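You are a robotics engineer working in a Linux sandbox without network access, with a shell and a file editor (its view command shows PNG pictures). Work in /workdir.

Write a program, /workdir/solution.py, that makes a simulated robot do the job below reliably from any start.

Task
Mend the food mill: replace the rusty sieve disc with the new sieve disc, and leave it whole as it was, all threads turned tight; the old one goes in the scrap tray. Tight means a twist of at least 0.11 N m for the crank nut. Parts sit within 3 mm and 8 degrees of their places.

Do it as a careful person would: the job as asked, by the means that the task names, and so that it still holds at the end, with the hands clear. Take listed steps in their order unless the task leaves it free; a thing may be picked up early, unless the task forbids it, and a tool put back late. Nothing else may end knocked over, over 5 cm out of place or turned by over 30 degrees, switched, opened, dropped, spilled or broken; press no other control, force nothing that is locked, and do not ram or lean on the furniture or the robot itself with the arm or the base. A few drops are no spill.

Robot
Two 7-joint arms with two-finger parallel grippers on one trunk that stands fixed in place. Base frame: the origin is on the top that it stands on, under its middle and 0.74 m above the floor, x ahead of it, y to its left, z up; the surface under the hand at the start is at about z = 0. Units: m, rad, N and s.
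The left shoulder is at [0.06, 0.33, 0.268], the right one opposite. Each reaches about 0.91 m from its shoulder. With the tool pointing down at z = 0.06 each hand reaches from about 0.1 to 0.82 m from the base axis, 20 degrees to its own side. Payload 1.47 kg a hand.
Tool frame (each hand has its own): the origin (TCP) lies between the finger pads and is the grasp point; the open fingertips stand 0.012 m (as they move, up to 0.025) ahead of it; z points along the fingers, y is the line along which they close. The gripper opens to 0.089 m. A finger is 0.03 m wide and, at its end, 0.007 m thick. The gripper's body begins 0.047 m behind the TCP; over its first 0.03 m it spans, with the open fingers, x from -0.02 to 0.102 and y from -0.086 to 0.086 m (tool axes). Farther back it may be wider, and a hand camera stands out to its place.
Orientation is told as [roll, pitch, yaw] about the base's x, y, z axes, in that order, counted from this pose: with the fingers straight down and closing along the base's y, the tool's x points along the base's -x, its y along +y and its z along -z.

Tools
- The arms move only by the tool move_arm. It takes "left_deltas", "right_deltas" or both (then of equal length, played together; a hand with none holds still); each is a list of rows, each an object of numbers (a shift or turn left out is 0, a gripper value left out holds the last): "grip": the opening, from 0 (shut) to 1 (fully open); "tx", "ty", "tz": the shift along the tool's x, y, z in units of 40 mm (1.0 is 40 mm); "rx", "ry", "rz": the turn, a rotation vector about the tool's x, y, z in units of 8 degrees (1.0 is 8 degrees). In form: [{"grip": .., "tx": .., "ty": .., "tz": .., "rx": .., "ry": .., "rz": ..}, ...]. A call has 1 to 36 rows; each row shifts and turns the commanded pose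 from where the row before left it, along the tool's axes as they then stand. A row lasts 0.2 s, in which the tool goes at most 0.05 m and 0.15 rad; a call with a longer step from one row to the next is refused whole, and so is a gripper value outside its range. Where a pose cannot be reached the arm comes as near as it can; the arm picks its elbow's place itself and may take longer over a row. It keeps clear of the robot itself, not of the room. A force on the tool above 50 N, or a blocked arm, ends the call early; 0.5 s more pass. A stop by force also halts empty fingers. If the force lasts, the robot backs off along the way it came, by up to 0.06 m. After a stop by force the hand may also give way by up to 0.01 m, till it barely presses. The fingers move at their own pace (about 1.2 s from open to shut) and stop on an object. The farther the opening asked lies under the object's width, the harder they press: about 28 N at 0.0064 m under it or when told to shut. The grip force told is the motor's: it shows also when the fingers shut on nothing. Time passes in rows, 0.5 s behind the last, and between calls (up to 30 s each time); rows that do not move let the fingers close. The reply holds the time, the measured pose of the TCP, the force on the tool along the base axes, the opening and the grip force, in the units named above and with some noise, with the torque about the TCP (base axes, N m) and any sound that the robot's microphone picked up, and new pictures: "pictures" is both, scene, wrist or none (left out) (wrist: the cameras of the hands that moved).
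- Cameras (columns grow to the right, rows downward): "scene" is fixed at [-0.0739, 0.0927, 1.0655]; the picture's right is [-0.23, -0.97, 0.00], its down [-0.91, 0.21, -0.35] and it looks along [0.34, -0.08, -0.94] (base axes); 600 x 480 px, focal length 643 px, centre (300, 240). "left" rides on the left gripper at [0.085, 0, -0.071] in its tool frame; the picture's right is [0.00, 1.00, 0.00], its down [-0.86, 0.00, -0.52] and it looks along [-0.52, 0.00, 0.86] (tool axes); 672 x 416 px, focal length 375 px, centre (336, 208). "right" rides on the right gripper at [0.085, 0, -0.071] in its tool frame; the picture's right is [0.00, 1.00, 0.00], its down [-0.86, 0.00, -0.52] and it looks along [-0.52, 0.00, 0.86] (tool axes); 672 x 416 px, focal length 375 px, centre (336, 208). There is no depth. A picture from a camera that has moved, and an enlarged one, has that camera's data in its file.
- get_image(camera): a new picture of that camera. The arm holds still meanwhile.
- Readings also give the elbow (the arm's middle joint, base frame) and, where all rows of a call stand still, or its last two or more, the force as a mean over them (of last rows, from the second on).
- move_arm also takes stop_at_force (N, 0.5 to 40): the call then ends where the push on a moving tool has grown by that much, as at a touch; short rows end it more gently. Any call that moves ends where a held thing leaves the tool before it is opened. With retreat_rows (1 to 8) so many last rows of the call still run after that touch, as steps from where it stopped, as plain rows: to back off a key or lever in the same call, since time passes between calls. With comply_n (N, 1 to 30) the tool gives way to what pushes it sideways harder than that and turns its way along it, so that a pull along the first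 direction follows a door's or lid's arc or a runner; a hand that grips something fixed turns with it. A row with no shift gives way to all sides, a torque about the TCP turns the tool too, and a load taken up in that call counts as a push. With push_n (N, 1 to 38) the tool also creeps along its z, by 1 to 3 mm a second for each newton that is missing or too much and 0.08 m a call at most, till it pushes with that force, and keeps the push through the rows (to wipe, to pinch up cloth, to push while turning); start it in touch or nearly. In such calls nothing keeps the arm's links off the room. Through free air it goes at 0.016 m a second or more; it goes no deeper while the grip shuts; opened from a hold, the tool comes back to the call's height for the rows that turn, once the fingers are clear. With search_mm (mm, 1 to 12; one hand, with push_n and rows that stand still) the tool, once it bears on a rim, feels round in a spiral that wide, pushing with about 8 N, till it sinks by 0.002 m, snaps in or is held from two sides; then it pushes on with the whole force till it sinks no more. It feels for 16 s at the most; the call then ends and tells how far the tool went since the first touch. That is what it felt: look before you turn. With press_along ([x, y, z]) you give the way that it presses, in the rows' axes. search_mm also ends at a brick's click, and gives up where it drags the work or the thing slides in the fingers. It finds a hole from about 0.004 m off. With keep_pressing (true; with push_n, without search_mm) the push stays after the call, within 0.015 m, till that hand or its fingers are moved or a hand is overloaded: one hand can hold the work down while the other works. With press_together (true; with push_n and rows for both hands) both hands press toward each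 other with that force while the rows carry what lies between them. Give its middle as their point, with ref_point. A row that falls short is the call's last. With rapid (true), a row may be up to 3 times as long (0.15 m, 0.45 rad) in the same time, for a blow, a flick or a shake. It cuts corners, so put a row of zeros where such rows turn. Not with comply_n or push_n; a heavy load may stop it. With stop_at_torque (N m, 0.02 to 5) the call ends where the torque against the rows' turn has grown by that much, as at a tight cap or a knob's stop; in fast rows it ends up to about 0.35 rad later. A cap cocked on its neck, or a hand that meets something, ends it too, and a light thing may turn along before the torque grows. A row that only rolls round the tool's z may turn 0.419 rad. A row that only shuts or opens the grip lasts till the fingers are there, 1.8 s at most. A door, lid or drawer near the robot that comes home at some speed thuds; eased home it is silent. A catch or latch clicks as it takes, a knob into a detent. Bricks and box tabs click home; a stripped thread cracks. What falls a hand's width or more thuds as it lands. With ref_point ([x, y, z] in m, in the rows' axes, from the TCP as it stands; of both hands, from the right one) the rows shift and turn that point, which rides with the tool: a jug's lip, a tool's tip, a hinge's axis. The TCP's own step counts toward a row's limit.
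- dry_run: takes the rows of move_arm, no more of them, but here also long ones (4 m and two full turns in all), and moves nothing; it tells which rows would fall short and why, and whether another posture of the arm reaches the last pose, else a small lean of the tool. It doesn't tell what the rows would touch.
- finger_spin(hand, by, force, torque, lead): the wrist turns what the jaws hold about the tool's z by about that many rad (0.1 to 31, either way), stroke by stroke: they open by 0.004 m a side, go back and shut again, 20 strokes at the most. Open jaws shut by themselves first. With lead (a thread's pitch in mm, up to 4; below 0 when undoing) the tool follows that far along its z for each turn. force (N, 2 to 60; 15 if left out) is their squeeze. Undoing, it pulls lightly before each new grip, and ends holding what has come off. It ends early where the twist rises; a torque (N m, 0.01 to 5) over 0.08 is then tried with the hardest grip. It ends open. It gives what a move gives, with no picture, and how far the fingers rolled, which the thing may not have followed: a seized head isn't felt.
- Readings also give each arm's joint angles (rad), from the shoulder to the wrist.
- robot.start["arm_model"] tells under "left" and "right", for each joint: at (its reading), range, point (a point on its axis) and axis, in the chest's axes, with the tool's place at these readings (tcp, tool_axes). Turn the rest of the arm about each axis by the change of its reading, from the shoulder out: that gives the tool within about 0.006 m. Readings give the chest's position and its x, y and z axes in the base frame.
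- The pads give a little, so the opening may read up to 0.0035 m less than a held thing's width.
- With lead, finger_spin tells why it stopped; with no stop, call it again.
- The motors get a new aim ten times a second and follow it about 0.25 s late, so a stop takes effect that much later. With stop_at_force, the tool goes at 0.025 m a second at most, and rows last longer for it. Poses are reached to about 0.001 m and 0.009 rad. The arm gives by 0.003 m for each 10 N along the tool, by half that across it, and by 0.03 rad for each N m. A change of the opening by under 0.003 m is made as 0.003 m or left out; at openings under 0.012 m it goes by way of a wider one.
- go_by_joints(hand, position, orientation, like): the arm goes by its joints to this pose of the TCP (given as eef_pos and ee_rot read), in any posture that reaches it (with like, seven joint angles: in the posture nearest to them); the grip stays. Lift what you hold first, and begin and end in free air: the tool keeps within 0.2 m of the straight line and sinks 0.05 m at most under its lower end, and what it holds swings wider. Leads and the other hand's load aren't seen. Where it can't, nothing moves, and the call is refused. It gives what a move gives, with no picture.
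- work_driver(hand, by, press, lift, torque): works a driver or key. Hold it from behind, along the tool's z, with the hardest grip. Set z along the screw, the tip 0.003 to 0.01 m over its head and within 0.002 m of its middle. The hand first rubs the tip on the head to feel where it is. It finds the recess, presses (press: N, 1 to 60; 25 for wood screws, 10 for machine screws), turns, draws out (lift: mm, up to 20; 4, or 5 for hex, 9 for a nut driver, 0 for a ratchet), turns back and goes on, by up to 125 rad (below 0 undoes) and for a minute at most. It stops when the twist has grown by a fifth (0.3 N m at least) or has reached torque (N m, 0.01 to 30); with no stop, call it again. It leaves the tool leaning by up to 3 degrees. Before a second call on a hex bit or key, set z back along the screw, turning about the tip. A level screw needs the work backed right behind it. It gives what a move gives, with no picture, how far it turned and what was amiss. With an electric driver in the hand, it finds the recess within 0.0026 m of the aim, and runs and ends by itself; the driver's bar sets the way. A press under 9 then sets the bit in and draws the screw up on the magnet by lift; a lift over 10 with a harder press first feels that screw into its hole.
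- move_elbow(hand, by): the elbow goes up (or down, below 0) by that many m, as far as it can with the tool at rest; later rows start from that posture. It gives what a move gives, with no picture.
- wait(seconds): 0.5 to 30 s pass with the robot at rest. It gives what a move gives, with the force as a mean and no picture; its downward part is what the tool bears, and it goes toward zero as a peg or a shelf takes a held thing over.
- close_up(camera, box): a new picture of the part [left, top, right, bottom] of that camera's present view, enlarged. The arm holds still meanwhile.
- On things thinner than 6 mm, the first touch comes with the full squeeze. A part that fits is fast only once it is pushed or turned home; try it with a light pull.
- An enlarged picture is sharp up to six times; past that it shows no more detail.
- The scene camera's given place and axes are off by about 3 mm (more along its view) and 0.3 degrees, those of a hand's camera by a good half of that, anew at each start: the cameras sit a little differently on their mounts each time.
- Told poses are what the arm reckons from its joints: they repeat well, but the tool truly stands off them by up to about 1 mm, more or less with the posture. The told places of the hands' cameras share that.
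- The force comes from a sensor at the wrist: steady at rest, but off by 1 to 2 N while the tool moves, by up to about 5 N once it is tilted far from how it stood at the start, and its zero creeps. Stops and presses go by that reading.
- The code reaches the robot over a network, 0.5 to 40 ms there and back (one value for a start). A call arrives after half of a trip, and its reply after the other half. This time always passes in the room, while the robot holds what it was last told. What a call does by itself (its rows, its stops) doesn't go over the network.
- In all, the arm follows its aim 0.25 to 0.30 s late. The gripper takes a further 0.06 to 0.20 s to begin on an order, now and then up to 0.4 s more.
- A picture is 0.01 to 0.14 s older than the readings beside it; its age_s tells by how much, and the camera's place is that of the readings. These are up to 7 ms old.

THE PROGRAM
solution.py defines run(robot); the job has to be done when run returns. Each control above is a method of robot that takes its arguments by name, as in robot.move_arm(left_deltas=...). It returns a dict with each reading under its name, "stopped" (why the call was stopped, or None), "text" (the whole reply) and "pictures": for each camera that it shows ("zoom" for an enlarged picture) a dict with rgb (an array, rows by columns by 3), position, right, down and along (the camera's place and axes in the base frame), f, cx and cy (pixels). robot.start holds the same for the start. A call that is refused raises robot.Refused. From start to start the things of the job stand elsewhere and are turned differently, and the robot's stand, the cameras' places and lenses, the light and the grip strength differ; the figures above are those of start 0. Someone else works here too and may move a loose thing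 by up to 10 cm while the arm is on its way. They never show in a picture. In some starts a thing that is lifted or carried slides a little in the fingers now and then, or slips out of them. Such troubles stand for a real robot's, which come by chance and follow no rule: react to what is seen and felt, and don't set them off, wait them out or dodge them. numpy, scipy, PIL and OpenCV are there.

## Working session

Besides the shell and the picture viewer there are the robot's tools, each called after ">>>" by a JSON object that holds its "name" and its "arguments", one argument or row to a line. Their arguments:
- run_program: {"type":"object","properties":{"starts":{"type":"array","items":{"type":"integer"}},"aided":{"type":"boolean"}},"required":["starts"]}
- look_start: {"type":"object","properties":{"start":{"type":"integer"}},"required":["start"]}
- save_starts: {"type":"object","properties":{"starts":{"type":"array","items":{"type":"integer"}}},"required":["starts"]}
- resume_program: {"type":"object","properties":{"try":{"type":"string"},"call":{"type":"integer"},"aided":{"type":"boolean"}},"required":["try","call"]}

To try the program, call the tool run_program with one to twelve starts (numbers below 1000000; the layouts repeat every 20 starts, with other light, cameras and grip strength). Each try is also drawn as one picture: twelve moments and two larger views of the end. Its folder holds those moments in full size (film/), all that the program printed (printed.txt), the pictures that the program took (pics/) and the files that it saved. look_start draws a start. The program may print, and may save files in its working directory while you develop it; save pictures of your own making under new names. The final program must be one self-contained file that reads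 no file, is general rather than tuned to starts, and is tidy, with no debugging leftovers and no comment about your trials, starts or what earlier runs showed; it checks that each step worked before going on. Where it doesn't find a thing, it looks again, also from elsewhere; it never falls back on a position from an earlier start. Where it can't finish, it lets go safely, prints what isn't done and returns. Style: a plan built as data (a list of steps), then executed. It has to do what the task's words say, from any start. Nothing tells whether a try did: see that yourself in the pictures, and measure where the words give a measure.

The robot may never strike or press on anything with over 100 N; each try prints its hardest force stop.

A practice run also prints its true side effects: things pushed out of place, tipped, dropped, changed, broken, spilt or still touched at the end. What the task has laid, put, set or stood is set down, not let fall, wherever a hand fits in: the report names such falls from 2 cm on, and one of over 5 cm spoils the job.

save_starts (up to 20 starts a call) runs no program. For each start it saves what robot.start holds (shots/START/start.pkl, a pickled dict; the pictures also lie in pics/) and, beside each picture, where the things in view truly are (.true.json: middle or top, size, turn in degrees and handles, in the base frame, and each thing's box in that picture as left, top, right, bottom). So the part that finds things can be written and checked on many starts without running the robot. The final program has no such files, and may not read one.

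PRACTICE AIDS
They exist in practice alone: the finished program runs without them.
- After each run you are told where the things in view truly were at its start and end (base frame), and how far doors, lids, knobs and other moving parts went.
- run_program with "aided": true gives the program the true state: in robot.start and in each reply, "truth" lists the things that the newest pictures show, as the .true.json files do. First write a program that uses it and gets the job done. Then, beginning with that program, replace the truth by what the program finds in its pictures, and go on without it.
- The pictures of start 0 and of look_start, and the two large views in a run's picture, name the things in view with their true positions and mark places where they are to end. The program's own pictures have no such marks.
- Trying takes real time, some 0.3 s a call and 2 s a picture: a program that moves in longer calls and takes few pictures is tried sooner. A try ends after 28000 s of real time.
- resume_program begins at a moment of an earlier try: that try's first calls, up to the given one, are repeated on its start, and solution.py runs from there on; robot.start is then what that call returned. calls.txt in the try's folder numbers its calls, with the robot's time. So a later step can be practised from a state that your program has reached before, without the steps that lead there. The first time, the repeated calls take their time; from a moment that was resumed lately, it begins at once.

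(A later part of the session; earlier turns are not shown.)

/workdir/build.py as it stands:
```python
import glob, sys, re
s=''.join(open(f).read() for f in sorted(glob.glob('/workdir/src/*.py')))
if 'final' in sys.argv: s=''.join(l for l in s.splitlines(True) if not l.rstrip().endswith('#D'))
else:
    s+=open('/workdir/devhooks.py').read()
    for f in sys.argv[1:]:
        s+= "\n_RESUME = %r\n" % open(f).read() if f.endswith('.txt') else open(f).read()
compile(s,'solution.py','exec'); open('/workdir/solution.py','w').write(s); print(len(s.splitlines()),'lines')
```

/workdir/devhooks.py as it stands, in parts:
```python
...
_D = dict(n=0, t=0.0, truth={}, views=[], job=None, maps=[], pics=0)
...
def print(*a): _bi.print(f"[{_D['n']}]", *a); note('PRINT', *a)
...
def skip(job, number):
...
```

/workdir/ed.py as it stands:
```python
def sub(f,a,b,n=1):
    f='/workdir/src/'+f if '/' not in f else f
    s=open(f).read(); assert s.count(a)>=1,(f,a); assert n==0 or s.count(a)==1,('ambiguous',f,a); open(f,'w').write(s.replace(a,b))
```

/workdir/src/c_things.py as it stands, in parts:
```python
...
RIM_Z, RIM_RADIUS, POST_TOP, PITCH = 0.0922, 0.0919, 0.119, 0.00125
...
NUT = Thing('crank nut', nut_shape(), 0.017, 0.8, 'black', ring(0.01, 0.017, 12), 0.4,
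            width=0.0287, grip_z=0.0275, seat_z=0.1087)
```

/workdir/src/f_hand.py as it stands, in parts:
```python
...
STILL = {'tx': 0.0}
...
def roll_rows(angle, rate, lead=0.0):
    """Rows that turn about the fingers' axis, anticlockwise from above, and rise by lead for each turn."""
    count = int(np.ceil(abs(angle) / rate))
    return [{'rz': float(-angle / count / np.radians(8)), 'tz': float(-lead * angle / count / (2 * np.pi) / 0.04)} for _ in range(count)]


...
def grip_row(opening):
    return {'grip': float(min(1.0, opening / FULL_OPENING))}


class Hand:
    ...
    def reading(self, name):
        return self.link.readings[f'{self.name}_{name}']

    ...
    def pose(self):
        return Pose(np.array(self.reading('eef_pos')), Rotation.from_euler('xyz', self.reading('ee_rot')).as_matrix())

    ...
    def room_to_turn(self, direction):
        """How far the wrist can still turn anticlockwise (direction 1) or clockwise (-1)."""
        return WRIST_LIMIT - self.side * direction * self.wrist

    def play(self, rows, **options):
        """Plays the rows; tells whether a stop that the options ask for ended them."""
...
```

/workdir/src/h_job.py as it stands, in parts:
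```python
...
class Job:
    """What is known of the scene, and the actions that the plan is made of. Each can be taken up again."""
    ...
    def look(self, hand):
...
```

```bash
cd /workdir; cat src/h_job.py src/i_plan.py
```

```text
# ---------------------------------------------------------------- the job

VIEWPOINTS = [((0.38, 0.30), 0.5), ((0.33, 0.22), 1.4)]     # place, mirrored for the right hand, and roll
MORE_VIEWPOINTS = [((0.36, 0.02), 0.9), ((0.42, 0.42), 2.6), ((0.26, 0.1), 4.4)]
AIMS = [(0, 0), (1, 0), (-1, 0), (0, 1), (0, -1), (2, 0), (-2, 0)]      # in units of a part's play
PALM_Z = 0.072          # the TCP's height where the palm touches the post
HOLD_DOWN, EASE_OFF = lift_row(-0.0012), lift_row(0.0012)   # a push on the nut keeps the mill from turning along
TIGHT = 0.165           # the twist that the nut is turned to


class Job:
    """What is known of the scene, and the actions that the plan is made of. Each can be taken up again."""

    def __init__(self, robot):
        link = Link(robot)
        self.left, self.right = Hand(link, 'left'), Hand(link, 'right')
        self.working = None     # the hand in use; the other one rests
        self.table = Table()
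        self.mill = None        # its pose, with the origin on the table
        self.seats = {part: Pose(part.seat_z * UP) for part in (OLD_DISC, NEW_DISC, PADDLE, CRANK, NUT)}
        self.fitted = {}        # the parts on the post; their poses, like the seats, in the mill's frame
        self.lying = {}         # the poses of the things on the table
        self.shunned = []       # places where something unknown lies
        self.too_far = set()    # (hand, part) where the hand fell short
        self.free_turn = 0.0    # how far the nut can surely be turned before it bears

    # -------- what is where

    def pose_of(self, thing):
        return self.mill @ self.fitted[thing] if thing in self.fitted else self.lying[thing]

    def in_the_way(self, hand, but=None):
        """The shapes, with their poses, that may hide something from this hand's camera."""
        shapes = [(part.shape, self.pose_of(part)) for part in self.fitted if part is not but]
        return shapes + [(RIM, self.mill)] + ([(hand.part.shape, hand.pose @ hand.hold)] if hand.part else [])

    def footprints(self, tall_only=False, but=None):
        circles = [(self.mill.p, RIM_RADIUS if tall_only else 0.11)]
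        circles += [(self.mill.apply([-x, 0, 0]), 0.015) for x in (0.11, 0.14, 0.17, 0.195)]
        circles += [(place, 0.02) for place in self.shunned if not tall_only]
        return circles + [(pose.apply(thing.shape.middle), thing.radius) for thing, pose in self.lying.items()
                          if thing is not but and (thing is PADDLE or not tall_only)]

    # -------- looking

    def look(self, hand):
        picture = hand.link.call('get_image', camera=hand.name)['pictures'][hand.name]
        view = View(picture, hand.pose, hand.opening, hand.mount or Pose())
        if hand.table_tint is None:
            hand.table_tint = view.commonest_tint()
        view.table_tint = hand.table_tint
        if not hand.part:
            self.table.take_in(view)
        log_view(self, hand, view)  #D
        return view

    def overviews(self, hand, viewpoints):
        for (x, y), roll in viewpoints:
            try:
                hand.travel(hand.over((x, y * hand.side), 0.42, roll, LOOK_DOWN), opening=None if hand.part else FULL_OPENING)
            except OutOfReach:
                pass
            yield self.look(hand)

    def views_of(self, hand, place):
        """Views from above the place, and then of the whole table, for as long as they are asked for."""
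        reach = np.clip(apart(place, hand.base), 0.26, 0.66)
        point = hand.base + reach * heading(hand.bearing(place))
        for roll in (hand.easy_roll, hand.easy_roll + (1.6 if hand.easy_roll < np.pi else -1.6)):
            hand.travel(hand.over(point, 0.32, roll, LOOK_DOWN), opening=None if hand.part else FULL_OPENING)
            yield self.look(hand)
        yield from self.overviews(hand, VIEWPOINTS + MORE_VIEWPOINTS)

    def survey(self):
        views, middle = [], np.array([0.32, 0.0, 0.0])
        for viewpoints in (VIEWPOINTS, MORE_VIEWPOINTS):
            for hand in (self.left, self.right):
                self.use(hand, calibrated=False)
                views += self.overviews(hand, viewpoints)
            centre = find_rim(views, middle, 0.4)
            yaw = None if centre is None else find_handle(views, centre)
            for thing in (TRAY, NEW_DISC):
                self.lying[thing] = max((find_standing(view, thing, middle, 0.6) for view in views), key=lambda fit: fit[0])[1]
            if yaw is not None and all(self.lying.values()):
                self.mill = Pose.at(centre, yaw)
                self.table.explain(self.footprints())
                return
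        raise Trouble('the mill, the tray and the new disc are not all to be seen')

    def use(self, hand, calibrated=True):
        """Gets the other hand out of the way."""
        (self.left if hand is self.right else self.right).rest()
        self.working = hand
        if calibrated and hand.mount is None:
            self.calibrate(hand)

    def calibrate(self, hand):
        """Looks at the mill's rim from all sides, to learn how the camera sits on the hand."""
        views = []
        for roll, z in ((0.8, 0.24), (2.35, 0.175), (3.9, 0.22), (5.45, 0.175)):
            hand.travel(hand.over(self.mill.p, z, roll), opening=0.05)
            views.append(self.look(hand))
            if self.track_mill(hand, views[-1]) > 0.015:
                raise Trouble('the mill has moved')
        mount, centre = calibrate(views, self.mill.p)
        note('mount', hand.name, mount.p * 1e3, np.degrees(mount.lean), [round(quality([view], RIM, Pose(centre)), 2) for view in views])  #D
        yaw = find_handle(views, centre)
        if yaw is None or min(quality([view], RIM, Pose(centre)) for view in views) < 0.6:
            raise Trouble('the views of the mill do not agree')
        hand.mount, self.mill = mount, Pose.at(centre, yaw)
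        return views

    def study_mill(self):
        """Notes how the crank and the paddle stand, to put them back the same way."""
        hand = self.right
        self.use(hand, calibrated=False)
        views = self.calibrate(hand)
        self.fitted = {part: self.seats[part] for part in (OLD_DISC, NUT)}
        guesses = [self.mill @ Pose.at(CRANK.seat_z * UP, yaw) for yaw in yaws_of(CRANK, 0.08)]
        score, crank = locate(views, CRANK.shape, guesses, (0.002, 0.002, 0), FLAT, self.in_the_way(hand))
        note('crank', score, crank.p, np.degrees(crank.yaw))  #D
        if score < 0.36:
            raise Trouble('the crank is not to be seen on the mill')
        self.fitted[CRANK] = self.seats[CRANK] = Pose.at(CRANK.seat_z * UP, crank.yaw - self.mill.yaw)
        seats = [Pose.at(PADDLE.seat_z * UP, self.seats[CRANK].yaw + k * np.pi / 2) for k in range(4)]
        note('paddle', [round(quality(views, PADDLE.shape, self.mill @ seat, self.in_the_way(hand)), 2) for seat in seats])  #D
        self.seats[PADDLE] = max(seats, key=lambda seat: quality(views, PADDLE.shape, self.mill @ seat, self.in_the_way(hand)))
        self.fitted[PADDLE] = self.seats[PADDLE]

    def track_mill(self, hand, view):
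        """Brings the mill's pose up to date, with more views if need be; tells by how much its place changed."""
        before = self.mill.p
        centre = find_rim([view], before, 0.014, self.in_the_way(hand), depth=0.0 if hand.mount else 0.007)
        if centre is not None:
            yaw = find_handle([view], centre, self.in_the_way(hand))
            self.mill = Pose.at(centre, self.mill.yaw if yaw is None else yaw)
            compare('food mill bowl', self.mill)  #D
            return apart(centre, before)
        for view in self.views_of(hand, before):
            centre = find_rim([view], before, 0.25, self.in_the_way(hand)[-1:])
            yaw = None if centre is None else find_handle([view], centre, self.in_the_way(hand)[-1:])
            if yaw is not None:
                self.mill = Pose.at(centre, yaw)
                return np.inf
        raise Trouble('the mill is not to be seen')

    def track(self, hand, view, thing):
        """Brings the thing's pose up to date, with more views if need be; tells by how much its place changed."""
        if thing in self.fitted:
            return self.track_mill(hand, view)
        before = self.lying[thing]
        _, pose = find_standing(view, thing, before.p, 0.16, self.in_the_way(hand), before)
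        if pose is not None:
            self.lying[thing] = pose
            compare(thing.name, pose)  #D
            return apart(pose.p, before.p) + 0.03 * pose.angle_to(before) * (thing is CRANK)
        for view in self.views_of(hand, before.p):
            _, pose = find_standing(view, thing, before.p, 0.4, self.in_the_way(hand))
            if pose is not None:
                self.lying[thing] = pose
                return np.inf
        raise Trouble(f'the {thing.name} is not to be seen')

    def see_in_place(self, hand, view, part, loose=False):
        """Checks that the part is close to where it should be, and notes where exactly."""
        pose = find_near([view], part, self.pose_of(part), self.in_the_way(hand, but=part), loose)
        if pose is None:
            raise Trouble(f'the {part.name} is not where it was expected')
        compare(part.name, pose)  #D
        if part in self.fitted:
            self.fitted[part] = self.mill.inverse() @ pose
        else:
            self.lying[part] = pose
        if part is CRANK and part in self.fitted:       # the paddle turns with it
            self.fitted[PADDLE] = Pose.at(PADDLE.seat_z * UP, self.fitted[CRANK].yaw + self.seats[PADDLE].yaw - self.seats[CRANK].yaw)
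        return pose

    def check_hold(self, hand, view):
        hold = find_held(view, hand.part, hand.hold)
        if hold is None:
            raise Trouble(f'the {hand.part.name} is not to be seen in the fingers')
        hand.hold = hold
        compare(hand.part.name, hand.pose @ hold)  #D

    # -------- choosing

    def hand_for(self, part):
        """The hand that holds the part, or else the one that reaches it best."""
        def awkwardness(hand):
            reach = apart(self.pose_of(part).p, hand.base)
            usual = self.left if part is OLD_DISC else self.right
            return max(0, 0.2 - reach) + max(0, reach - 0.68) + 0.001 * (hand is not usual) + ((hand, part) in self.too_far)
        hands = (self.left, self.right)
        return next((hand for hand in hands if hand.part is part), None) or min(hands, key=awkwardness)

    def yaw_at(self, hand, point, but=None, penalty=lambda yaw: 0.0):
        """The hand's yaw at a low point that leaves its body most room and turns the wrist least."""
        room = self.table.room(self.footprints(tall_only=True, but=but))

        def cost(roll):
            pose = hand.over(point, 0.0, roll)
            crowding = np.maximum(0, 0.03 - room(pose.apply(BODY)))
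            return 100 * crowding.mean() + 10 * crowding.max() + 0.02 * abs(roll - hand.easy_roll) + penalty(pose.yaw)
        return hand.yaw_for(point, min(np.arange(0.7, 5.65, 0.1), key=cost))

    def grasp_for(self, hand, part):
        pose = self.pose_of(part)
        if part is CRANK:
            return pose @ Pose(part.grip_z * UP)
        if part in self.fitted:
            return hand.over(self.mill.p, pose.p[2] + part.grip_z, hand.easy_roll)

        def strain_at_mill(yaw):
            roll = hand.roll_for(self.mill.p, yaw + (self.mill @ self.seats[part]).yaw - pose.yaw)
            return max(0.0, abs(roll - np.pi) - 2.2) * (part is PADDLE)
        return Pose.at(pose.p + part.grip_z * UP, self.yaw_at(hand, pose.p, part, strain_at_mill))

    def spot_for(self, hand, part):
        """A free place for the part: near the mill, in easy reach, and away from all that is tall or unknown."""
        spots = self.table.grid.reshape(-1, 3)
        reach = np.linalg.norm(spots - hand.base, axis=1)
        way = self.mill.p + np.linspace(0.3, 0.9, 5)[:, None, None] * (spots - self.mill.p)
        extent = part.radius + part.shape.middle[0]
        headroom = self.table.room(self.footprints(tall_only=True, but=part) + [(foot, 0.1) for foot in ROBOT_FEET])(spots)
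        cost = (np.linalg.norm(spots - self.mill.p, axis=1)
                + 12 * np.maximum(0, extent + 0.04 - self.table.room(self.footprints(but=part))(spots))
                + 5 * np.maximum(0, 0.13 - headroom) + 0.7 * np.maximum(0, 0.2 - headroom)
                + 5 * np.maximum(0, 0.06 - self.table.room([])(way)).max(axis=0)
                + 5 * (np.maximum(0, 0.28 - reach) + np.maximum(0, reach - 0.58) + np.maximum(0, 0.18 - spots[:, 0])))
        log_map(self, spots[cost.argmin()], cost.min())  #D
        return spots[cost.argmin()]

    def upright(self, hand, point, hand_yaw):
        """The pose of the held part when it stands upright at the point and the hand has about this yaw."""
        return Pose.at(point, hand_yaw + hand.hold.yaw)

    # -------- taking a part

    def fetch(self, part):
        """Gets the part into a hand, from the mill or from the table; gives that hand."""
        hand = self.hand_for(part)
        if hand.part is part:
            return hand
        self.use(hand)
        try:
            self.grip(hand, part)
        except OutOfReach:
            self.too_far ^= {(hand, part)}
            raise
        if part is NUT and part in self.fitted:
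            self.unscrew(hand)
        hold = hand.pose.inverse() @ self.pose_of(part)
        hand.part, hand.hold = part, Pose(hold.p * [1, 0, 1], hold.R)
        self.lying.pop(part, None)
        hand.rise(by_feel=self.fitted.pop(part, None) is not None)
        return hand

    def grip(self, hand, part):
        """Follows the part if it has been moved, comes down round it by feel, and shuts the fingers."""
        def above(grasp):
            return Pose(at_height(grasp.p, max(grasp.p[2] + 0.055, 0.175 if part in self.fitted else 0.095)), grasp.R)

        for _ in range(5):
            hand.travel(above(self.grasp_for(hand, part)), opening=part.width + 0.02)
            view = self.look(hand)
            if self.track(hand, view, part) < 0.012:
                break
        else:
            raise Trouble(f'the {part.name} does not stay in its place')
        if part is CRANK and part in self.fitted:
            self.see_in_place(hand, view, part, loose=True)
        grasp = self.grasp_for(hand, part)
        hand.settle(above(grasp), 0.001)
        on_palm = part in self.fitted and grasp.p[2] < PALM_Z
        if hand.feel(grasp, 3, slowly=0.014 if on_palm else 0.004) and not (on_palm and hand.pose.p[2] < PALM_Z + 0.002):
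            raise Trouble(f'the hand met something on its way down to the {part.name}')
        hand.play([STILL])
        pose = self.see_in_place(hand, self.look(hand), part, loose=part is CRANK and part in self.fitted)
        off = hand.pose.inverse().apply(pose.apply(part.grip_z * UP * (part is CRANK))) * [1, 1, 0]
        if np.linalg.norm(off) > 0.0012:
            hand.go(Pose(hand.pose.apply(off), hand.pose.R))
        hand.shut_on(part)

    def nut_turned(self, angle):
        nut = self.fitted[NUT]
        self.fitted[NUT] = Pose(max(NUT.seat_z, nut.p[2] + PITCH * angle / (2 * np.pi)) * UP)
        self.free_turn = max(0.0, self.free_turn + angle)

    def regrip_nut(self, hand, direction):
        hand.regrip(NUT, self.pose_of(NUT).p + NUT.grip_z * UP, direction)

    def unscrew(self, hand):
        """Turns the gripped nut stroke by stroke, until a light pull shows it to be off its thread."""
        self.nut_turned(0.0)
        if hand.room_to_turn(1) < 2.5:
            self.regrip_nut(hand, 1)
        hand.play([HOLD_DOWN] + roll_rows(1.4, 0.06, PITCH) + [EASE_OFF])
        note('loosened', hand.pose.p, hand.reading('force'), hand.twist)  #D
        for _ in range(16):
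            angle = hand.room_to_turn(1)
            hand.play(roll_rows(angle, 0.41, PITCH) + [STILL])
            height = hand.pose.p[2]
            fast = hand.tug()
            note('undo', self.free_turn, fast, hand.pose.p, height, hand.reading('force'), hand.opening, hand.wrist)  #D
            if not fast:
                self.fitted[NUT] = self.mill.inverse() @ hand.pose.raised(-NUT.grip_z)
                return
            hand.play(roll_rows(-0.4, 0.41, PITCH))     # so that it is not let go on the very end of its thread
            self.nut_turned(angle - 0.4)
            self.regrip_nut(hand, 1)
        raise Trouble('the nut does not come off')

    # -------- putting a part down

    def set_down(self, hand, pose):
        """Lowers the held part by feel until it stands at pose, lets go and checks that it stays."""
        part, target = hand.part, pose @ hand.hold.inverse()
        hand.go(target.raised(0.024), step=0.01)
        if not hand.feel(target.raised(-0.014), 3, slowly=0.024, crawl=0.0025) or hand.pose.p[2] > target.p[2] + 0.016:
            raise Trouble(f'the {part.name} did not come to stand')
        note('contact', hand.pose.p[2] - target.p[2])  #D
        self.lying[part] = pose
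        hand.let_go()
        hand.go(hand.pose.raised(0.07), step=0.02)
        self.track(hand, self.look(hand), part)

    def lay_aside(self, part):
        if part not in self.fitted and part in self.lying:
            return
        hand = self.fetch(part)
        spot = self.spot_for(hand, part)
        yaw = self.yaw_at(hand, spot)
        self.shunned.append(spot)       # until it has proved good
        hand.travel(self.upright(hand, spot + 0.08 * UP, yaw) @ hand.hold.inverse())
        view = self.look(hand)
        self.check_hold(hand, view)
        ground = spot + np.vstack([ring(share * (part.radius + 0.015), 0.0, 24) for share in (0.3, 0.55, 0.8, 1.0)])
        held = hand.pose @ hand.hold
        ground = ground[view.open_to(ground, [(part.shape, Pose(held.p + shift, held.R)) for shift in ring(0.005, 0.0, 6)])]
        note('ground', len(ground), view.shows_table(ground).sum())  #D
        if np.count_nonzero(~view.shows_table(ground)) > 12:
            raise Trouble('something lies on the chosen place')
        self.set_down(hand, self.upright(hand, spot, yaw))
        self.shunned.pop()

    def scrap(self, part):
        hand = self.fetch(part)
        for z in (0.13, 0.06):
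            for _ in range(5):
                yaw = self.yaw_at(hand, self.lying[TRAY].p) if z > 0.1 else hand.pose.yaw
                point = self.lying[TRAY].p + z * UP - 0.025 * heading(yaw)      # so that three of its sides are in view
                hand.travel(self.upright(hand, point, yaw) @ hand.hold.inverse())
                view = self.look(hand)
                self.check_hold(hand, view)
                if self.track(hand, view, TRAY) < 0.012:
                    break
            else:
                raise Trouble('the tray does not stay in its place')
        self.set_down(hand, self.upright(hand, self.lying[TRAY].p + TRAY_FLOOR * UP, hand.pose.yaw))

    # -------- putting a part on the post

    def seat_of(self, hand, part):
        """Where the held part has to come to lie."""
        if part is CRANK:
            paddle = self.pose_of(PADDLE)
            return Pose.at(at_height(paddle.p, part.seat_z), paddle.yaw + self.seats[CRANK].yaw - self.seats[PADDLE].yaw)
        if part is PADDLE:
            return self.mill @ self.seats[part] @ Pose.at((0, 0, 0), 0.035)     # tightening drags it back by that
        roll = np.pi + hand.side * 2.6 if part is NUT else hand.easy_roll
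        return self.upright(hand, at_height(self.mill.p, part.seat_z), hand.yaw_for(self.mill.p, roll))

    def aim(self, hand, part):
        """Holds the part over the post and looks; gives the part's seat."""
        for _ in range(5):
            seat = self.seat_of(hand, part)
            hand.travel(Pose(at_height(seat.p, CLEAR_Z + 0.002), seat.R) @ hand.hold.inverse())
            view = self.look(hand)
            self.check_hold(hand, view)
            if self.track_mill(hand, view) < 0.008:
                if part is CRANK:
                    self.see_in_place(hand, view, PADDLE)
                return self.seat_of(hand, part)
        raise Trouble('the mill does not stay in its place')

    def fit(self, part):
        """Slides the part onto the post, trying next to the aim where it meets an edge."""
        if part not in self.fitted:
            hand = self.fetch(part)
            seat = self.aim(hand, part)
            for x, y in AIMS:
                if self.enter(hand, part, Pose(seat.p + hand.pose.R @ [x, y, 0] * part.play, seat.R)):
                    break
            else:
                raise Trouble(f'the {part.name} does not go onto the post')
            self.fitted[part] = self.mill.inverse() @ seat
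            hand.let_go()
        hand = self.working
        hand.rise()
        view = self.look(hand)
        if self.track_mill(hand, view) > 0.015:
            raise Trouble('the mill has moved')
        height = self.see_in_place(hand, view, part, loose=True).p[2] - part.seat_z
        if height > 0.005:
            raise Trouble(f'the {part.name} stands {height:.3f} m too high')
        if part is not CRANK:
            self.fitted[part] = Pose.at(part.seat_z * UP, self.fitted[part].yaw)

    def over_entry(self, hand, part, seat):
        """Brings the part to just above where it slides on; gives the hand's pose for the seated part."""
        home = seat @ hand.hold.inverse()
        start = home.raised(part.entry_z - part.seat_z + 0.004)
        if hand.pose.p[2] > start.p[2] + 0.004:
            hand.settle(Pose(at_height(start.p, hand.pose.p[2]), start.R), 0.0015)
            if hand.feel(start, 4, slowly=0.003):
                raise Trouble(f'the {part.name} met something over the post')
        else:
            hand.go(Pose(at_height(hand.pose.p, start.p[2]), hand.pose.R))
        hand.settle(start, 0.4 * part.play)
        return home

    def enter(self, hand, part, seat):
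        """One try at sliding the part down to that seat; tells whether it got there."""
        home = self.over_entry(hand, part, seat)
        depth = part.entry_z - part.seat_z
        note('enter', hand.pose.p, home.p)  #D
        if hand.feel(home.raised(depth - 0.007), 4, slowly=0.02, crawl=0.0015) and hand.pose.p[2] > home.p[2] + depth - 0.004:
            note('stalled', hand.pose.p[2] - home.p[2] - depth, hand.reading('force'))  #D
            return False
        lowest = max(home.p[2], PALM_Z + 0.002)
        hand.slide(Pose(at_height(home.p, lowest - 0.003 * (lowest == home.p[2])), home.R), 5, slowly=0.008)
        note('down', hand.pose.p[2] - lowest, hand.reading('force'))  #D
        if hand.pose.p[2] > lowest + 0.004:
            raise Trouble(f'the {part.name} sticks on the post')
        return True

    def start_nut(self):
        """Sets the nut on the post and turns it under a light push until its thread has taken."""
        if NUT not in self.fitted:
            hand = self.fetch(NUT)
            home = self.over_entry(hand, NUT, self.aim(hand, NUT))
            if not hand.feel(home, 3, slowly=0.02, crawl=0.0015):
                raise Trouble('the nut did not meet the post')
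            nut = hand.pose @ hand.hold
            note('nut on post', nut.p, hand.reading('force'))  #D
            angles = np.arange(0.135, hand.room_to_turn(-1), 0.135)
            hand.play(hand.rows_through([Pose.at(nut.p, nut.yaw - angle) @ hand.hold.inverse() for angle in angles]), push_n=4)
            note('first stroke', hand.pose.p, hand.reading('force'), hand.wrist)  #D
            self.fitted[NUT], hand.part = Pose((hand.pose @ hand.hold).p[2] * UP), None
            self.free_turn -= angles[-1]
        else:
            hand = self.working
            self.grip(hand, NUT)
        for _ in range(4):
            fast = hand.tug()
            note('started', fast, hand.pose.p, hand.reading('force'))  #D
            if fast:
                return
            hand.feel(hand.pose.raised(-0.009), 3, crawl=0.0015)
            self.regrip_nut(hand, -1)
            angle = hand.room_to_turn(-1)
            hand.play(roll_rows(-angle, 0.135), push_n=4)
            self.nut_turned(-angle)
        raise Trouble('the thread does not take')

    def tighten(self):
        hand = self.working
        if hand.opening > NUT.width + 0.003:
            self.grip(hand, NUT)
        for _ in range(16):
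            self.regrip_nut(hand, -1)
            fast = min(hand.room_to_turn(-1), max(0.0, self.free_turn - 2.3))
            slow = max(0.0, hand.room_to_turn(-1) - fast - 0.1)
            rows = roll_rows(-fast, 0.41, PITCH) + roll_rows(-slow, 0.13, PITCH)
            bears = hand.play(rows + [STILL], stop_at_torque=0.07 if slow else 0.12)
            self.nut_turned(-fast - slow)
            note('do', fast, slow, bears, hand.pose.p, hand.twist, hand.opening, hand.wrist)  #D
            if bears and self.snug(hand):
                hand.let_go()
                return
        raise Trouble('the nut does not get tight')

    def snug(self, hand):
        """Turns on in small steps and reads the twist at rest; tells whether the nut is tight."""
        if hand.room_to_turn(-1) < 1.0:
            self.regrip_nut(hand, -1)
        twists = []
        while len(twists) < 26:
            hand.play(([] if twists else [HOLD_DOWN]) + roll_rows(-0.044, 0.1) + [STILL] * 2)
            twists.append(hand.twist)
            note('snug', hand.twist, hand.opening, hand.reading('force'), hand.pose.p, np.degrees(hand.pose.yaw))  #D
            if twists[-1] >= TIGHT or min(twists[-8:]) >= 0.125 and len(twists) >= 8:
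                return True
            if len(twists) >= 7 and max(twists[-7:]) < 0.04:
                break
        return False

    def inspect(self):
        """Looks from two sides whether every part sits in its place."""
        hand, views = self.working, []
        for turn in (0.0, 1.5 if hand.easy_roll < np.pi else -1.5):
            hand.travel(hand.over(self.mill.p, 0.18, hand.easy_roll + turn), opening=0.06)
            views.append(self.look(hand))
            if self.track_mill(hand, views[-1]) > 0.015:
                raise Trouble('the mill has moved')
        for part in (NUT, CRANK, PADDLE, NEW_DISC):
            seat = self.mill @ self.seats[part]
            pose = find_near(views, part, Pose(seat.p, self.pose_of(part).R), self.in_the_way(hand, but=part), loose=True)
            compare(part.name, pose)  #D
            if pose is None or np.linalg.norm(pose.p - seat.p) > 0.0025 or pose.tilt > 0.1:
                raise Trouble(f'the {part.name} does not sit in its place')
            self.fitted[part] = self.mill.inverse() @ pose

    def clear_hands(self):
        for hand in (self.left, self.right):
            hand.rest()

    # -------- after trouble

    def recover(self, trouble):
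        """Frees the hands from whatever they were at, so that the action can begin again."""
        if isinstance(trouble, Slipped):
            self.lying[trouble.part] = Pose.at(at_height(trouble.pose.p, 0.0), trouble.pose.yaw)
        for hand in (self.left, self.right):
            if not hand.part and hand.opening < 0.036:
                hand.let_go()
            hand.rise(by_feel=True)

    def give_up(self):
        for hand in (self.left, self.right):
            if hand.part:
                self.lay_aside(hand.part)
        self.clear_hands()


# ---------------------------------------------------------------- the plan

@dataclass
class Step:
    aim: str
    action: object
    arguments: tuple = ()
    tries: int = 5


PLAN = [
    Step('find the mill, the tray and the new disc', Job.survey, tries=2),
    Step('note how the mill is built', Job.study_mill),
    Step('undo the crank nut and lay it aside', Job.lay_aside, (NUT,)),
    Step('lift the crank off and lay it aside', Job.lay_aside, (CRANK,)),
    Step('lift the paddle out and lay it aside', Job.lay_aside, (PADDLE,)),
    Step('put the rusty disc in the scrap tray', Job.scrap, (OLD_DISC,)),
    Step('put the new disc in', Job.fit, (NEW_DISC,)),
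    Step('put the paddle back', Job.fit, (PADDLE,)),
    Step('put the crank back', Job.fit, (CRANK,)),
    Step('start the crank nut on its thread', Job.start_nut),
    Step('turn the crank nut tight', Job.tighten),
    Step('check that the mill is whole', Job.inspect, tries=2),
    Step('take the hands clear', Job.clear_hands),
]


def carry_out(job, step):
    """Tries the step, recovering after each trouble; tells whether it is done."""
    trouble = None
    for _ in range(step.tries):
        try:
            if trouble:
                job.recover(trouble)
            note('=====', step.aim); snapshot(job, step)  #D
            step.action(job, *step.arguments)
            return True
        except Trouble as new_trouble:
            trouble = new_trouble
            print(f'{step.aim}: {trouble}')
    return False


def run(robot):
    job = Job(robot)
    for number, step in enumerate(PLAN):
        if skip(job, number): continue  #D
        if not carry_out(job, step):
            carry_out(job, Step('let go safely', Job.give_up, tries=3))
            print('Not done: ' + '; '.join(rest.aim for rest in PLAN[number:]))
            return
    print('The mill is mended.')
```

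```bash
cd /workdir; python3 - <<'E'
from ed import sub
sub('h_job.py','or pose.tilt > 0.1:','or pose.tilt > 0.15:')
E
python3 build.py; cat x2.py x3.py; nproc; free -g; ls runs
```

```text
1591 lines

def drop(job, part, place, yaw=None):
    hand = job.fetch(part)
    yaw = hand.yaw_for(place, hand.easy_roll) if yaw is None else yaw
    hand.travel(job.upright(hand, np.array(place), yaw) @ hand.hold.inverse())
    hand.let_go(); hand.play([STILL] * 3)
    return hand
def shoot(job, hand, place):
    for roll, z in ((1.3, 0.2), (3.1, 0.2), (4.9, 0.2)):
        hand.travel(hand.over(place, z, roll), opening=FULL_OPENING); job.look(hand)
    print({k: (t['centre'], t['tilt']) for k, t in _D['truth'].items() if k in ('crank nut', 'mill crank', 'mill paddle', 'sieve disc')})
def run(robot):
    job = Job(robot); skip(job, 99)
    _experiment(job)

def _experiment(job):
    m = job.mill.p
    drop(job, NEW_DISC, m + [0.012, -0.02, 0.147])
    for part, place in ((PADDLE, (0.45, -0.45, 0.147)), (CRANK, (0.33, -0.4, 0.147))):
        hand = drop(job, part, place)
    shoot(job, hand, m)
    shoot(job, hand, np.array([0.4, -0.4, 0]))
    job.too_far.add((job.right, NUT))
    hand = job.fetch(NUT)
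    hand.travel(hand.over((0.33, 0.11), 0.25, hand.easy_roll)); 
    hand.go(hand.over((0.38, 0.14), 0.3, 3.14, 0.0)); hand.go(hand.over((0.38, 0.14), 0.3, 3.14, -1.0)); hand.go(hand.over((0.38, 0.14), 0.15, 3.14, -1.0))
    hand.let_go(); hand.go(hand.pose.raised(0.1))
    shoot(job, hand, np.array([0.38, 0.14, 0]))
2
               total        used        free      shared  buff/cache   available
Mem:               3           0           3           0           0           3
Swap:              0           0           0
002_start12
003_start9
004_start9
005_start9
006_start9
007_start9
008_start9
009_start9
010_start16
011_start2
012_start19
012_start3
012_start5
014_start2
015_start17
015_start8
016_start0
016_start1
016_start3
016_start4
016_start5
016_start8
017_start0
017_start1
017_start3
018_start0
018_start4
018_start5
018_start8
019_start4
020_start4
021_start4
022_start10
022_start11
022_start4
022_start6
022_start7
022_start9
023_start7
024_start11
025_start7
026_start11
027_start7
028_start10
029_start4
030_start4
```

>>> {"name": "run_program", "arguments": {
  "starts": [2,13,14,15,16,19],
  "aided": true
}}

```text
start 2: the program ran to its end; ended at 565 s after 264 calls; force stops 0; side effects: none; picture: runs/031_start2/film.png
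truly, at the start (base frame, m): food mill bowl middle [0.318, -0.039, 0.059], turned -91.0 degrees; sieve disc middle [0.332, -0.313, 0.01], turned 16.0 degrees; mill paddle middle [0.309, -0.098, 0.07], turned -91.0 degrees; mill crank middle [0.309, -0.122, 0.11], turned -91.0 degrees; crank nut middle [0.309, -0.09, 0.117], turned -91.0 degrees; rusty sieve disc middle [0.309, -0.09, 0.042], turned -91.0 degrees; scrap tray inside top [0.25, 0.32, 0.004], turned -90.0 degrees; leaflet middle [0.592, -0.04, 0.133], turned -96.0 degrees; scrap tray middle [0.25, 0.32, 0.01], turned -90.0 degrees
truly, at the end (base frame, m): food mill bowl middle [0.318, -0.042, 0.059], turned -92.0 degrees; sieve disc middle [0.307, -0.092, 0.042], turned 45.0 degrees; mill paddle middle [0.307, -0.101, 0.07], turned -93.0 degrees; mill crank middle [0.306, -0.124, 0.111], turned -94.0 degrees; crank nut middle [0.307, -0.092, 0.117], turned 39.0 degrees; rusty sieve disc middle [0.251, 0.317, 0.014], turned -48.0 degrees; scrap tray inside top [0.25, 0.32, 0.004], turned -90.0 degrees
[264] The mill is mended.

start 13: the program ran to its end; ended at 603 s after 274 calls; force stops 0; side effects: none; picture: runs/031_start13/film.png
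truly, at the start (base frame, m): food mill bowl middle [0.283, -0.035, 0.059], turned -79.0 degrees; sieve disc middle [0.287, -0.333, 0.01], turned -138.0 degrees; mill paddle middle [0.285, -0.095, 0.07], turned -79.0 degrees; mill crank middle [0.29, -0.119, 0.11], turned -79.0 degrees; crank nut middle [0.284, -0.087, 0.117], turned -79.0 degrees; rusty sieve disc middle [0.284, -0.087, 0.042], turned -79.0 degrees; scrap tray inside top [0.25, 0.27, 0.004], turned -90.0 degrees; leaflet middle [0.56, 0.083, 0.133], turned -101.0 degrees; scrap tray middle [0.25, 0.27, 0.01], turned -90.0 degrees
truly, at the end (base frame, m): food mill bowl middle [0.291, -0.037, 0.059], turned -86.0 degrees; sieve disc middle [0.286, -0.088, 0.042], turned -82.0 degrees; mill paddle middle [0.286, -0.097, 0.07], turned -88.0 degrees; mill crank middle [0.287, -0.12, 0.11], turned -89.0 degrees; rusty sieve disc middle [0.25, 0.272, 0.014], turned -47.0 degrees; scrap tray inside top [0.25, 0.27, 0.004], turned -90.0 degrees
[157] put the new disc in: the new sieve disc is not where it was expected
[274] The mill is mended.

start 14: the program ran to its end; ended at 599 s after 265 calls; force stops 0; side effects: none; picture: runs/031_start14/film.png
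truly, at the start (base frame, m): food mill bowl middle [0.251, -0.002, 0.059], turned -91.0 degrees; sieve disc middle [0.272, -0.299, 0.01], turned -34.0 degrees; mill paddle middle [0.24, -0.062, 0.07], turned -91.0 degrees; mill crank middle [0.24, -0.085, 0.11], turned -91.0 degrees; crank nut middle [0.241, -0.053, 0.117], turned -91.0 degrees; rusty sieve disc middle [0.241, -0.053, 0.042], turned -91.0 degrees; leaflet middle [0.569, -0.094, 0.133], turned -78.0 degrees; scrap tray middle [0.3, 0.27, 0.01], turned -90.0 degrees
truly, at the end (base frame, m): food mill bowl middle [0.259, -0.004, 0.059], turned -98.0 degrees; sieve disc middle [0.244, -0.054, 0.042], turned 10.0 degrees; mill paddle middle [0.243, -0.062, 0.07], turned -98.0 degrees; mill crank middle [0.239, -0.085, 0.11], turned -100.0 degrees; rusty sieve disc middle [0.3, 0.267, 0.014], turned -48.0 degrees; scrap tray inside top [0.3, 0.27, 0.004], turned -90.0 degrees
[265] The mill is mended.

start 15: the program ran to its end; ended at 569 s after 261 calls; force stops 0; side effects: none; picture: runs/031_start15/film.png
truly, at the start (base frame, m): food mill bowl middle [0.348, 0.002, 0.059], turned -69.0 degrees; sieve disc middle [0.224, -0.271, 0.01], turned -151.0 degrees; mill paddle middle [0.361, -0.058, 0.07], turned -69.0 degrees; mill crank middle [0.37, -0.079, 0.11], turned -69.0 degrees; crank nut middle [0.358, -0.049, 0.117], turned -69.0 degrees; rusty sieve disc middle [0.358, -0.049, 0.042], turned -69.0 degrees; scrap tray inside top [0.3, 0.27, 0.004], turned -90.0 degrees; leaflet middle [0.65, -0.02, 0.133], turned -96.0 degrees; scrap tray middle [0.3, 0.27, 0.01], turned -90.0 degrees
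truly, at the end (base frame, m): food mill bowl middle [0.346, -0.002, 0.059], turned -72.0 degrees; sieve disc middle [0.354, -0.053, 0.042], turned -134.0 degrees; mill paddle middle [0.356, -0.061, 0.07], turned -75.0 degrees; mill crank middle [0.362, -0.083, 0.11], turned -76.0 degrees; crank nut middle [0.354, -0.053, 0.117], turned 79.0 degrees; rusty sieve disc middle [0.3, 0.272, 0.014], turned -33.0 degrees; scrap tray inside top [0.3, 0.27, 0.004], turned -90.0 degrees
[261] The mill is mended.

start 16: the program ran to its end; ended at 554 s after 257 calls; force stops 0; side effects: none; picture: runs/031_start16/film.png
truly, at the start (base frame, m): food mill bowl middle [0.39, -0.142, 0.059], turned -94.0 degrees; sieve disc middle [0.293, -0.42, 0.01], turned -130.0 degrees; mill paddle middle [0.377, -0.201, 0.07], turned -94.0 degrees; mill crank middle [0.376, -0.224, 0.11], turned -94.0 degrees; crank nut middle [0.378, -0.192, 0.117], turned -94.0 degrees; rusty sieve disc middle [0.378, -0.192, 0.042], turned -94.0 degrees; scrap tray inside top [0.25, 0.17, 0.004], turned -90.0 degrees; leaflet middle [0.621, -0.137, 0.133], turned -92.0 degrees; scrap tray middle [0.25, 0.17, 0.01], turned -90.0 degrees
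truly, at the end (base frame, m): food mill bowl middle [0.387, -0.142, 0.059], turned -94.0 degrees; sieve disc middle [0.376, -0.193, 0.042], turned -105.0 degrees; mill paddle middle [0.375, -0.2, 0.07], turned -93.0 degrees; mill crank middle [0.373, -0.224, 0.11], turned -95.0 degrees; crank nut middle [0.376, -0.192, 0.117], turned 51.0 degrees; rusty sieve disc middle [0.25, 0.173, 0.014], turned -73.0 degrees; scrap tray inside top [0.25, 0.17, 0.004], turned -90.0 degrees
[257] The mill is mended.

start 19: the program ran to its end; ended at 638 s after 279 calls; force stops 0; side effects: none; picture: runs/031_start19/film.png
truly, at the start (base frame, m): food mill bowl middle [0.212, -0.048, 0.059], turned -103.0 degrees; sieve disc middle [0.37, -0.336, 0.01], turned -23.0 degrees; mill paddle middle [0.189, -0.105, 0.07], turned -103.0 degrees; mill crank middle [0.185, -0.128, 0.11], turned -103.0 degrees; crank nut middle [0.192, -0.096, 0.117], turned -103.0 degrees; rusty sieve disc middle [0.192, -0.096, 0.042], turned -103.0 degrees; scrap tray inside top [0.25, 0.22, 0.004], turned -90.0 degrees; leaflet middle [0.535, -0.016, 0.133], turned -88.0 degrees
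truly, at the end (base frame, m): food mill bowl middle [0.223, -0.055, 0.059], turned -118.0 degrees; sieve disc middle [0.19, -0.097, 0.042], turned 3.0 degrees; mill paddle middle [0.189, -0.105, 0.07], turned -107.0 degrees; mill crank middle [0.182, -0.127, 0.11], turned -108.0 degrees; crank nut middle [0.191, -0.097, 0.117], turned -2.0 degrees; rusty sieve disc middle [0.25, 0.222, 0.014], turned -63.0 degrees; scrap tray inside top [0.25, 0.22, 0.004], turned -90.0 degrees
[279] The mill is mended.
```

```bash
cd /workdir; grep -v "standing\|held\|  rim\| handle " runs/031_start19/log.txt | grep -n "=====\|bowl\|snug\|do \|loosened\|STOP\|first stroke\|started" | cut -c1-190 | awk 'NR<=110'
```

```text
1:  [0 0s] ===== find the mill, the tray and the new disc
3:  [11 25s] ===== note how the mill is built
5:  [13 32s]    truth food mill bowl err mm [-0.7 -1.8  0. ] yaw -103.5 -103.0 tilt 0.0 0 at [0.212, -0.048, 0.059]
7:  [15 36s]    truth food mill bowl err mm [-2.1  1.2  0. ] yaw -103.5 -103.0 tilt 0.0 0 at [0.212, -0.048, 0.059]
9:  [17 41s]    truth food mill bowl err mm [1.1 2.8 0. ] yaw -103.0 -103.0 tilt 0.0 0 at [0.212, -0.048, 0.059]
11:  [19 45s]    truth food mill bowl err mm [ 2.7 -0.4  0. ] yaw -103.0 -103.0 tilt 0.0 0 at [0.212, -0.048, 0.059]
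15:  [19 45s] ===== undo the crank nut and lay it aside
17:  [21 51s]    truth food mill bowl err mm [0.3 0.3 0. ] yaw -103.1 -103.0 tilt 0.0 0 at [0.212, -0.048, 0.059]
20:  [27 65s] loosened [ 0.1921 -0.0954  0.1364] [0.5, 3.9, -0.1] -0.02
23:  [31 71s] undo 0.0 True [ 0.1925 -0.0964  0.1377] 0.1373 [-1.4, -3.7, -0.2] 0.0281 -2.484
25:  [36 82s] undo 1.846 True [ 0.1933 -0.0964  0.1374] 0.1374 [0.4, 0.5, -3.4] 0.0293 -2.103
28:  [42 94s] undo 6.294 True [ 0.1926 -0.0952  0.1388] 0.1388 [-0.4, -0.1, -0.2] 0.0281 -2.096
31:  [48 107s] undo 10.799 True [ 0.1922 -0.0952  0.1397] 0.1397 [-0.8, -0.2, -1.6] 0.0295 -2.089
34:  [54 119s] undo 15.285 True [ 0.1919 -0.096   0.1401] 0.14 [-1.2, -1.9, -0.7] 0.03 -2.096
37:  [60 132s] undo 19.775 True [ 0.193  -0.0956  0.141 ] 0.1409 [0.5, 0.1, -3.0] 0.0281 -2.093
39:  [65 143s] undo 24.267 True [ 0.1925 -0.0957  0.1422] 0.1422 [0.3, 1.4, -3.4] 0.0293 -2.089
41:  [70 154s] undo 28.762 True [ 0.1929 -0.0958  0.1428] 0.1429 [0.3, -0.1, -2.8] 0.03 -2.101
48:  [79 171s] undo 33.248 False [ 0.1922 -0.0953  0.1499] 0.1443 [0.1, 0.2, -0.6] 0.0288 -2.089
54:  [90 195s] ===== lift the crank off and lay it aside
56:  [93 202s]    truth food mill bowl err mm [0.6 1.5 0. ] yaw -103.1 -102.0 tilt 0.0 0 at [0.211, -0.048, 0.059]
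66:  [108 234s] ===== lift the paddle out and lay it aside
68:  [111 242s]    truth food mill bowl err mm [0.8 1.4 0. ] yaw -102.6 -102.0 tilt 0.0 0 at [0.211, -0.048, 0.059]
76:  [126 274s] ===== put the rusty disc in the scrap tray
78:  [131 288s]    truth food mill bowl err mm [3.3 0.9 0. ] yaw -102.1 -102.0 tilt 0.0 0 at [0.211, -0.047, 0.059]
80:  [133 292s]    truth food mill bowl err mm [1.3 1.6 0. ] yaw -102.2 -102.0 tilt 0.0 0 at [0.211, -0.047, 0.059]
82:  [135 296s]    truth food mill bowl err mm [ 0.1 -0.9  0. ] yaw -102.4 -102.0 tilt 0.0 0 at [0.211, -0.047, 0.059]
84:  [137 300s]    truth food mill bowl err mm [ 2.4 -1.9  0. ] yaw -102.4 -102.0 tilt 0.0 0 at [0.211, -0.047, 0.059]
87:  [140 305s]    truth food mill bowl err mm [2.  0.1 0. ] yaw -102.2 -102.0 tilt 0.0 0 at [0.211, -0.047, 0.059]
96:  [158 340s] ===== put the new disc in
102:  [172 368s]    truth food mill bowl err mm [0.3 1.1 0. ] yaw -102.3 -102.0 tilt 0.0 0 at [0.213, -0.048, 0.059]
106:  [179 382s]    truth food mill bowl err mm [0.3 1.2 0. ] yaw -102.4 -102.0 tilt 0.0 0 at [0.213, -0.048, 0.059]
109:  [179 382s] ===== put the paddle back
116:  [196 417s]    truth food mill bowl err mm [0.6 0.9 0. ] yaw -102.0 -102.0 tilt 0.0 0 at [0.213, -0.048, 0.059]
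120:  [205 434s]    truth food mill bowl err mm [0.4 1.1 0. ] yaw -102.0 -102.0 tilt 0.0 0 at [0.213, -0.048, 0.059]
123:  [205 434s] ===== put the crank back
129:  [216 462s]    truth food mill bowl err mm [0.2 1.2 0. ] yaw -102.0 -102.0 tilt 0.0 0 at [0.213, -0.048, 0.059]
135:  [229 482s]    truth food mill bowl err mm [0.3 1.1 0. ] yaw -102.0 -102.0 tilt 0.0 0 at [0.213, -0.048, 0.059]
138:  [229 482s] ===== start the crank nut on its thread
144:  [241 513s]    truth food mill bowl err mm [0.4 0.8 0. ] yaw -102.2 -102.0 tilt 0.0 0 at [0.213, -0.048, 0.059]
146:  [248 530s] first stroke [ 0.1945 -0.0954  0.1392] [-5.6, 0.7, 4.6] 1.969
151:  [253 537s] started True [ 0.1957 -0.0966  0.1392] [-0.2, -2.7, 1.0]
152:  [253 537s] ===== turn the crank nut tight
153:  [255 546s] do 4.886 0.0 False [ 0.1936 -0.0967  0.1399] 0.03 0.0276 2.117
154:  [257 555s] do 4.874 0.0 False [ 0.1951 -0.0935  0.1394] 0.03 0.0288 2.115
155:  [259 564s] do 4.862 0.0 False [ 0.1936 -0.0982  0.1402] 0.04 0.0295 2.108
156:  [261 573s] do 4.865 0.0 False [ 0.1951 -0.0938  0.1371] 0.0 0.03 2.121
157:  [263 582s] do 4.881 0.0 False [ 0.1937 -0.0974  0.1382] 0.04 0.0293 2.115
158:  [265 596s] do 1.99 2.791 False [ 0.1958 -0.0932  0.1365] 0.04 0.0276 2.03
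159:  [267 612s] do 0.0 4.769 True [ 0.1935 -0.0972  0.1359] -0.06 0.0281 1.288
160:  [268 614s] snug 0.11 0.0281 [-0.8, -1.5, 2.6] [ 0.1935 -0.0972  0.1358] 167.1891
161:  [269 615s] snug 0.11 0.0281 [-0.3, -1.7, 2.6] [ 0.1935 -0.0973  0.1358] 164.6108
162:  [270 616s] snug 0.14 0.0281 [-0.2, -1.8, 2.6] [ 0.1935 -0.0974  0.1358] 162.2044
163:  [271 617s] snug 0.16 0.0281 [-0.6, -1.3, 2.7] [ 0.1934 -0.0975  0.1358] 159.6833
164:  [272 618s] snug 0.18 0.0281 [-0.6, -1.7, 2.8] [ 0.1934 -0.0976  0.1358] 157.277
165:  [273 620s] ===== check that the mill is whole
167:  [276 622s]    truth food mill bowl err mm [-0.   0.4  0. ] yaw -118.2 -118.0 tilt 0.0 0 at [0.223, -0.055, 0.059]
169:  [278 627s]    truth food mill bowl err mm [-0.   0.3  0. ] yaw -118.2 -118.0 tilt 0.0 0 at [0.223, -0.055, 0.059]
178:  [278 627s] ===== take the hands clear
```

```bash
cd /workdir; for s in 2 13 14 16; do echo == $s; grep " do \| first stroke\| started" runs/031_start$s/log.txt | cut -c1-120; done; sed -n 250,262p runs/031_start19/calls.txt | cut -c1-250; ls runs/031_start19
```

```text
== 2
  [226 454s] first stroke [ 0.3071 -0.0905  0.1425] [-1.3, 1.4, 4.0] 2.37
  [230 459s] started True [ 0.307  -0.0909  0.1425] [-1.7, -1.9, 4.7]
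  [232 468s] do 5.262 0.0 False [ 0.3069 -0.0927  0.1397] 0.02 0.03 2.489
  [234 477s] do 5.244 0.0 False [ 0.3072 -0.0928  0.1403] 0.02 0.0289 2.496
  [236 485s] do 5.251 0.0 False [ 0.3071 -0.0927  0.1389] 0.02 0.0289 2.499
  [238 494s] do 5.248 0.0 False [ 0.3074 -0.0931  0.1377] 0.01 0.03 2.498
  [240 507s] do 3.822 1.327 False [ 0.3073 -0.0932  0.1372] 0.02 0.0289 2.402
  [243 525s] do 0.0 5.153 False [ 0.3074 -0.0925  0.1369] 0.03 0.0292 2.41
  [245 533s] do 0.0 5.158 True [ 0.3071 -0.093   0.1363] -0.03 0.0296 -1.618
== 13
  [245 498s] first stroke [ 0.2848 -0.0889  0.1424] [-2.2, -0.6, 3.6] 2.201
  [248 501s] started True [ 0.2848 -0.0889  0.1424] [-2.3, -0.5, 2.4]
  [250 510s] do 5.07 0.0 False [ 0.2852 -0.0877  0.1403] 0.03 0.0296 2.314
  [252 519s] do 5.059 0.0 False [ 0.287  -0.0861  0.1406] 0.03 0.0291 2.321
  [254 527s] do 5.066 0.0 False [ 0.2837 -0.0894  0.1398] 0.04 0.0288 2.33
  [256 538s] do 5.085 0.0 False [ 0.2876 -0.0876  0.1367] 0.05 0.0296 2.337
  [258 551s] do 3.736 1.244 False [ 0.2846 -0.0869  0.1375] 0.05 0.0281 2.248
  [261 569s] do 0.0 4.992 False [ 0.2858 -0.0879  0.1367] 0.0 0.03 2.241
  [263 580s] do 0.0 4.985 True [ 0.2863 -0.0884  0.138 ] -0.06 0.0291 -0.436
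== 14
  [238 494s] first stroke [ 0.2429 -0.0547  0.1431] [-1.6, -1.7, 3.6] 2.274
  [241 498s] started True [ 0.2429 -0.0547  0.1431] [-1.4, -1.3, 2.7]
  [243 507s] do 5.124 0.0 False [ 0.2453 -0.054   0.1399] 0.03 0.0295 2.365
  [245 516s] do 5.106 0.0 False [ 0.2409 -0.0551  0.1399] 0.04 0.0276 2.363
  [247 525s] do 5.118 0.0 False [ 0.2469 -0.054   0.1397] 0.03 0.0276 2.377
  [249 534s] do 5.111 0.0 False [ 0.2423 -0.0561  0.1375] 0.04 0.0301 2.375
  [251 549s] do 3.722 1.317 False [ 0.2451 -0.054   0.1379] 0.01 0.0276 2.288
  [254 568s] do 0.0 5.029 False [ 0.2433 -0.0551  0.1359] 0.0 0.0301 2.286
  [256 578s] do 0.0 5.036 True [ 0.2437 -0.0542  0.1382] 0.04 0.0279 -0.445
== 16
  [229 460s] first stroke [ 0.3753 -0.1913  0.1423] [-0.2, -0.8, 3.9] 2.475
  [232 463s] started True [ 0.3753 -0.1913  0.1423] [-1.5, -0.7, 2.5]
  [234 472s] do 5.249 0.0 False [ 0.3751 -0.1908  0.1402] 0.02 0.0281 2.506
  [236 480s] do 5.253 0.0 False [ 0.3753 -0.1909  0.1397] -0.01 0.0295 2.487
  [238 489s] do 5.253 0.0 False [ 0.3754 -0.1906  0.1389] -0.01 0.0295 2.505
  [240 497s] do 5.253 0.0 False [ 0.3754 -0.1908  0.138 ] 0.0 0.0281 2.501
  [242 507s] do 3.602 1.546 False [ 0.3756 -0.1901  0.1371] 0.01 0.0295 2.416
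  [245 526s] do 0.0 5.163 False [ 0.3752 -0.1921  0.1361] 0.02 0.0295 2.403
  [247 533s] do 0.0 5.153 True [ 0.375  -0.192   0.1375] 0.11 0.0281 -1.714
250 533.2 s move_arm
251 534.6 s move_arm
252 536.0 s move_arm
253 536.8 s move_arm
254 542.1 s move_arm
255 545.7 s move_arm
256 551.3 s move_arm
257 555.3 s move_arm
258 560.2 s move_arm
259 563.8 s move_arm
260 569.2 s move_arm
261 572.8 s move_arm
262 577.9 s move_arm
calls.txt
film
film.png
log.txt
map117.png
map80.png
map99.png
pics
printed.txt
solution.py
state_0.txt
state_108.txt
state_11.txt
state_126.txt
state_158.txt
state_179.txt
state_19.txt
state_205.txt
state_229.txt
state_253.txt
state_273.txt
state_278.txt
state_90.txt
views.pkl
```

```bash
cd /workdir; cat > x4.py <<'E'

def run(robot):
    job = Job(robot); skip(job, 99)
    hand = job.right
    def show(what): print(what, (hand.pose.p * 1e3).round(1), np.degrees(hand.pose.lean).round(2), hand.reading('joint angles'), hand.reading('force'))
    show('start')
    for k in range(3):
        hand.play([grip_row(NUT.width + 0.01)]); show('open')
        hand.play([STILL] * 3); show('still')
        hand.play(roll_rows(hand.room_to_turn(1), 0.41) + [STILL]); show('wound')
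        hand.play([STILL] * 3); show('still')
        hand.play([grip_row(0)]); show('shut')
        hand.play(roll_rows(-hand.room_to_turn(-1), 0.41, PITCH) + [STILL], **(dict(stop_at_torque=0.12) if k else {})); show('stroke')
        hand.play([STILL] * 3); show('still')
    job.look(hand); print(_D['truth']['food mill bowl'])
E
python3 build.py runs/031_start19/state_253.txt x4.py
```

```text
1608 lines
```

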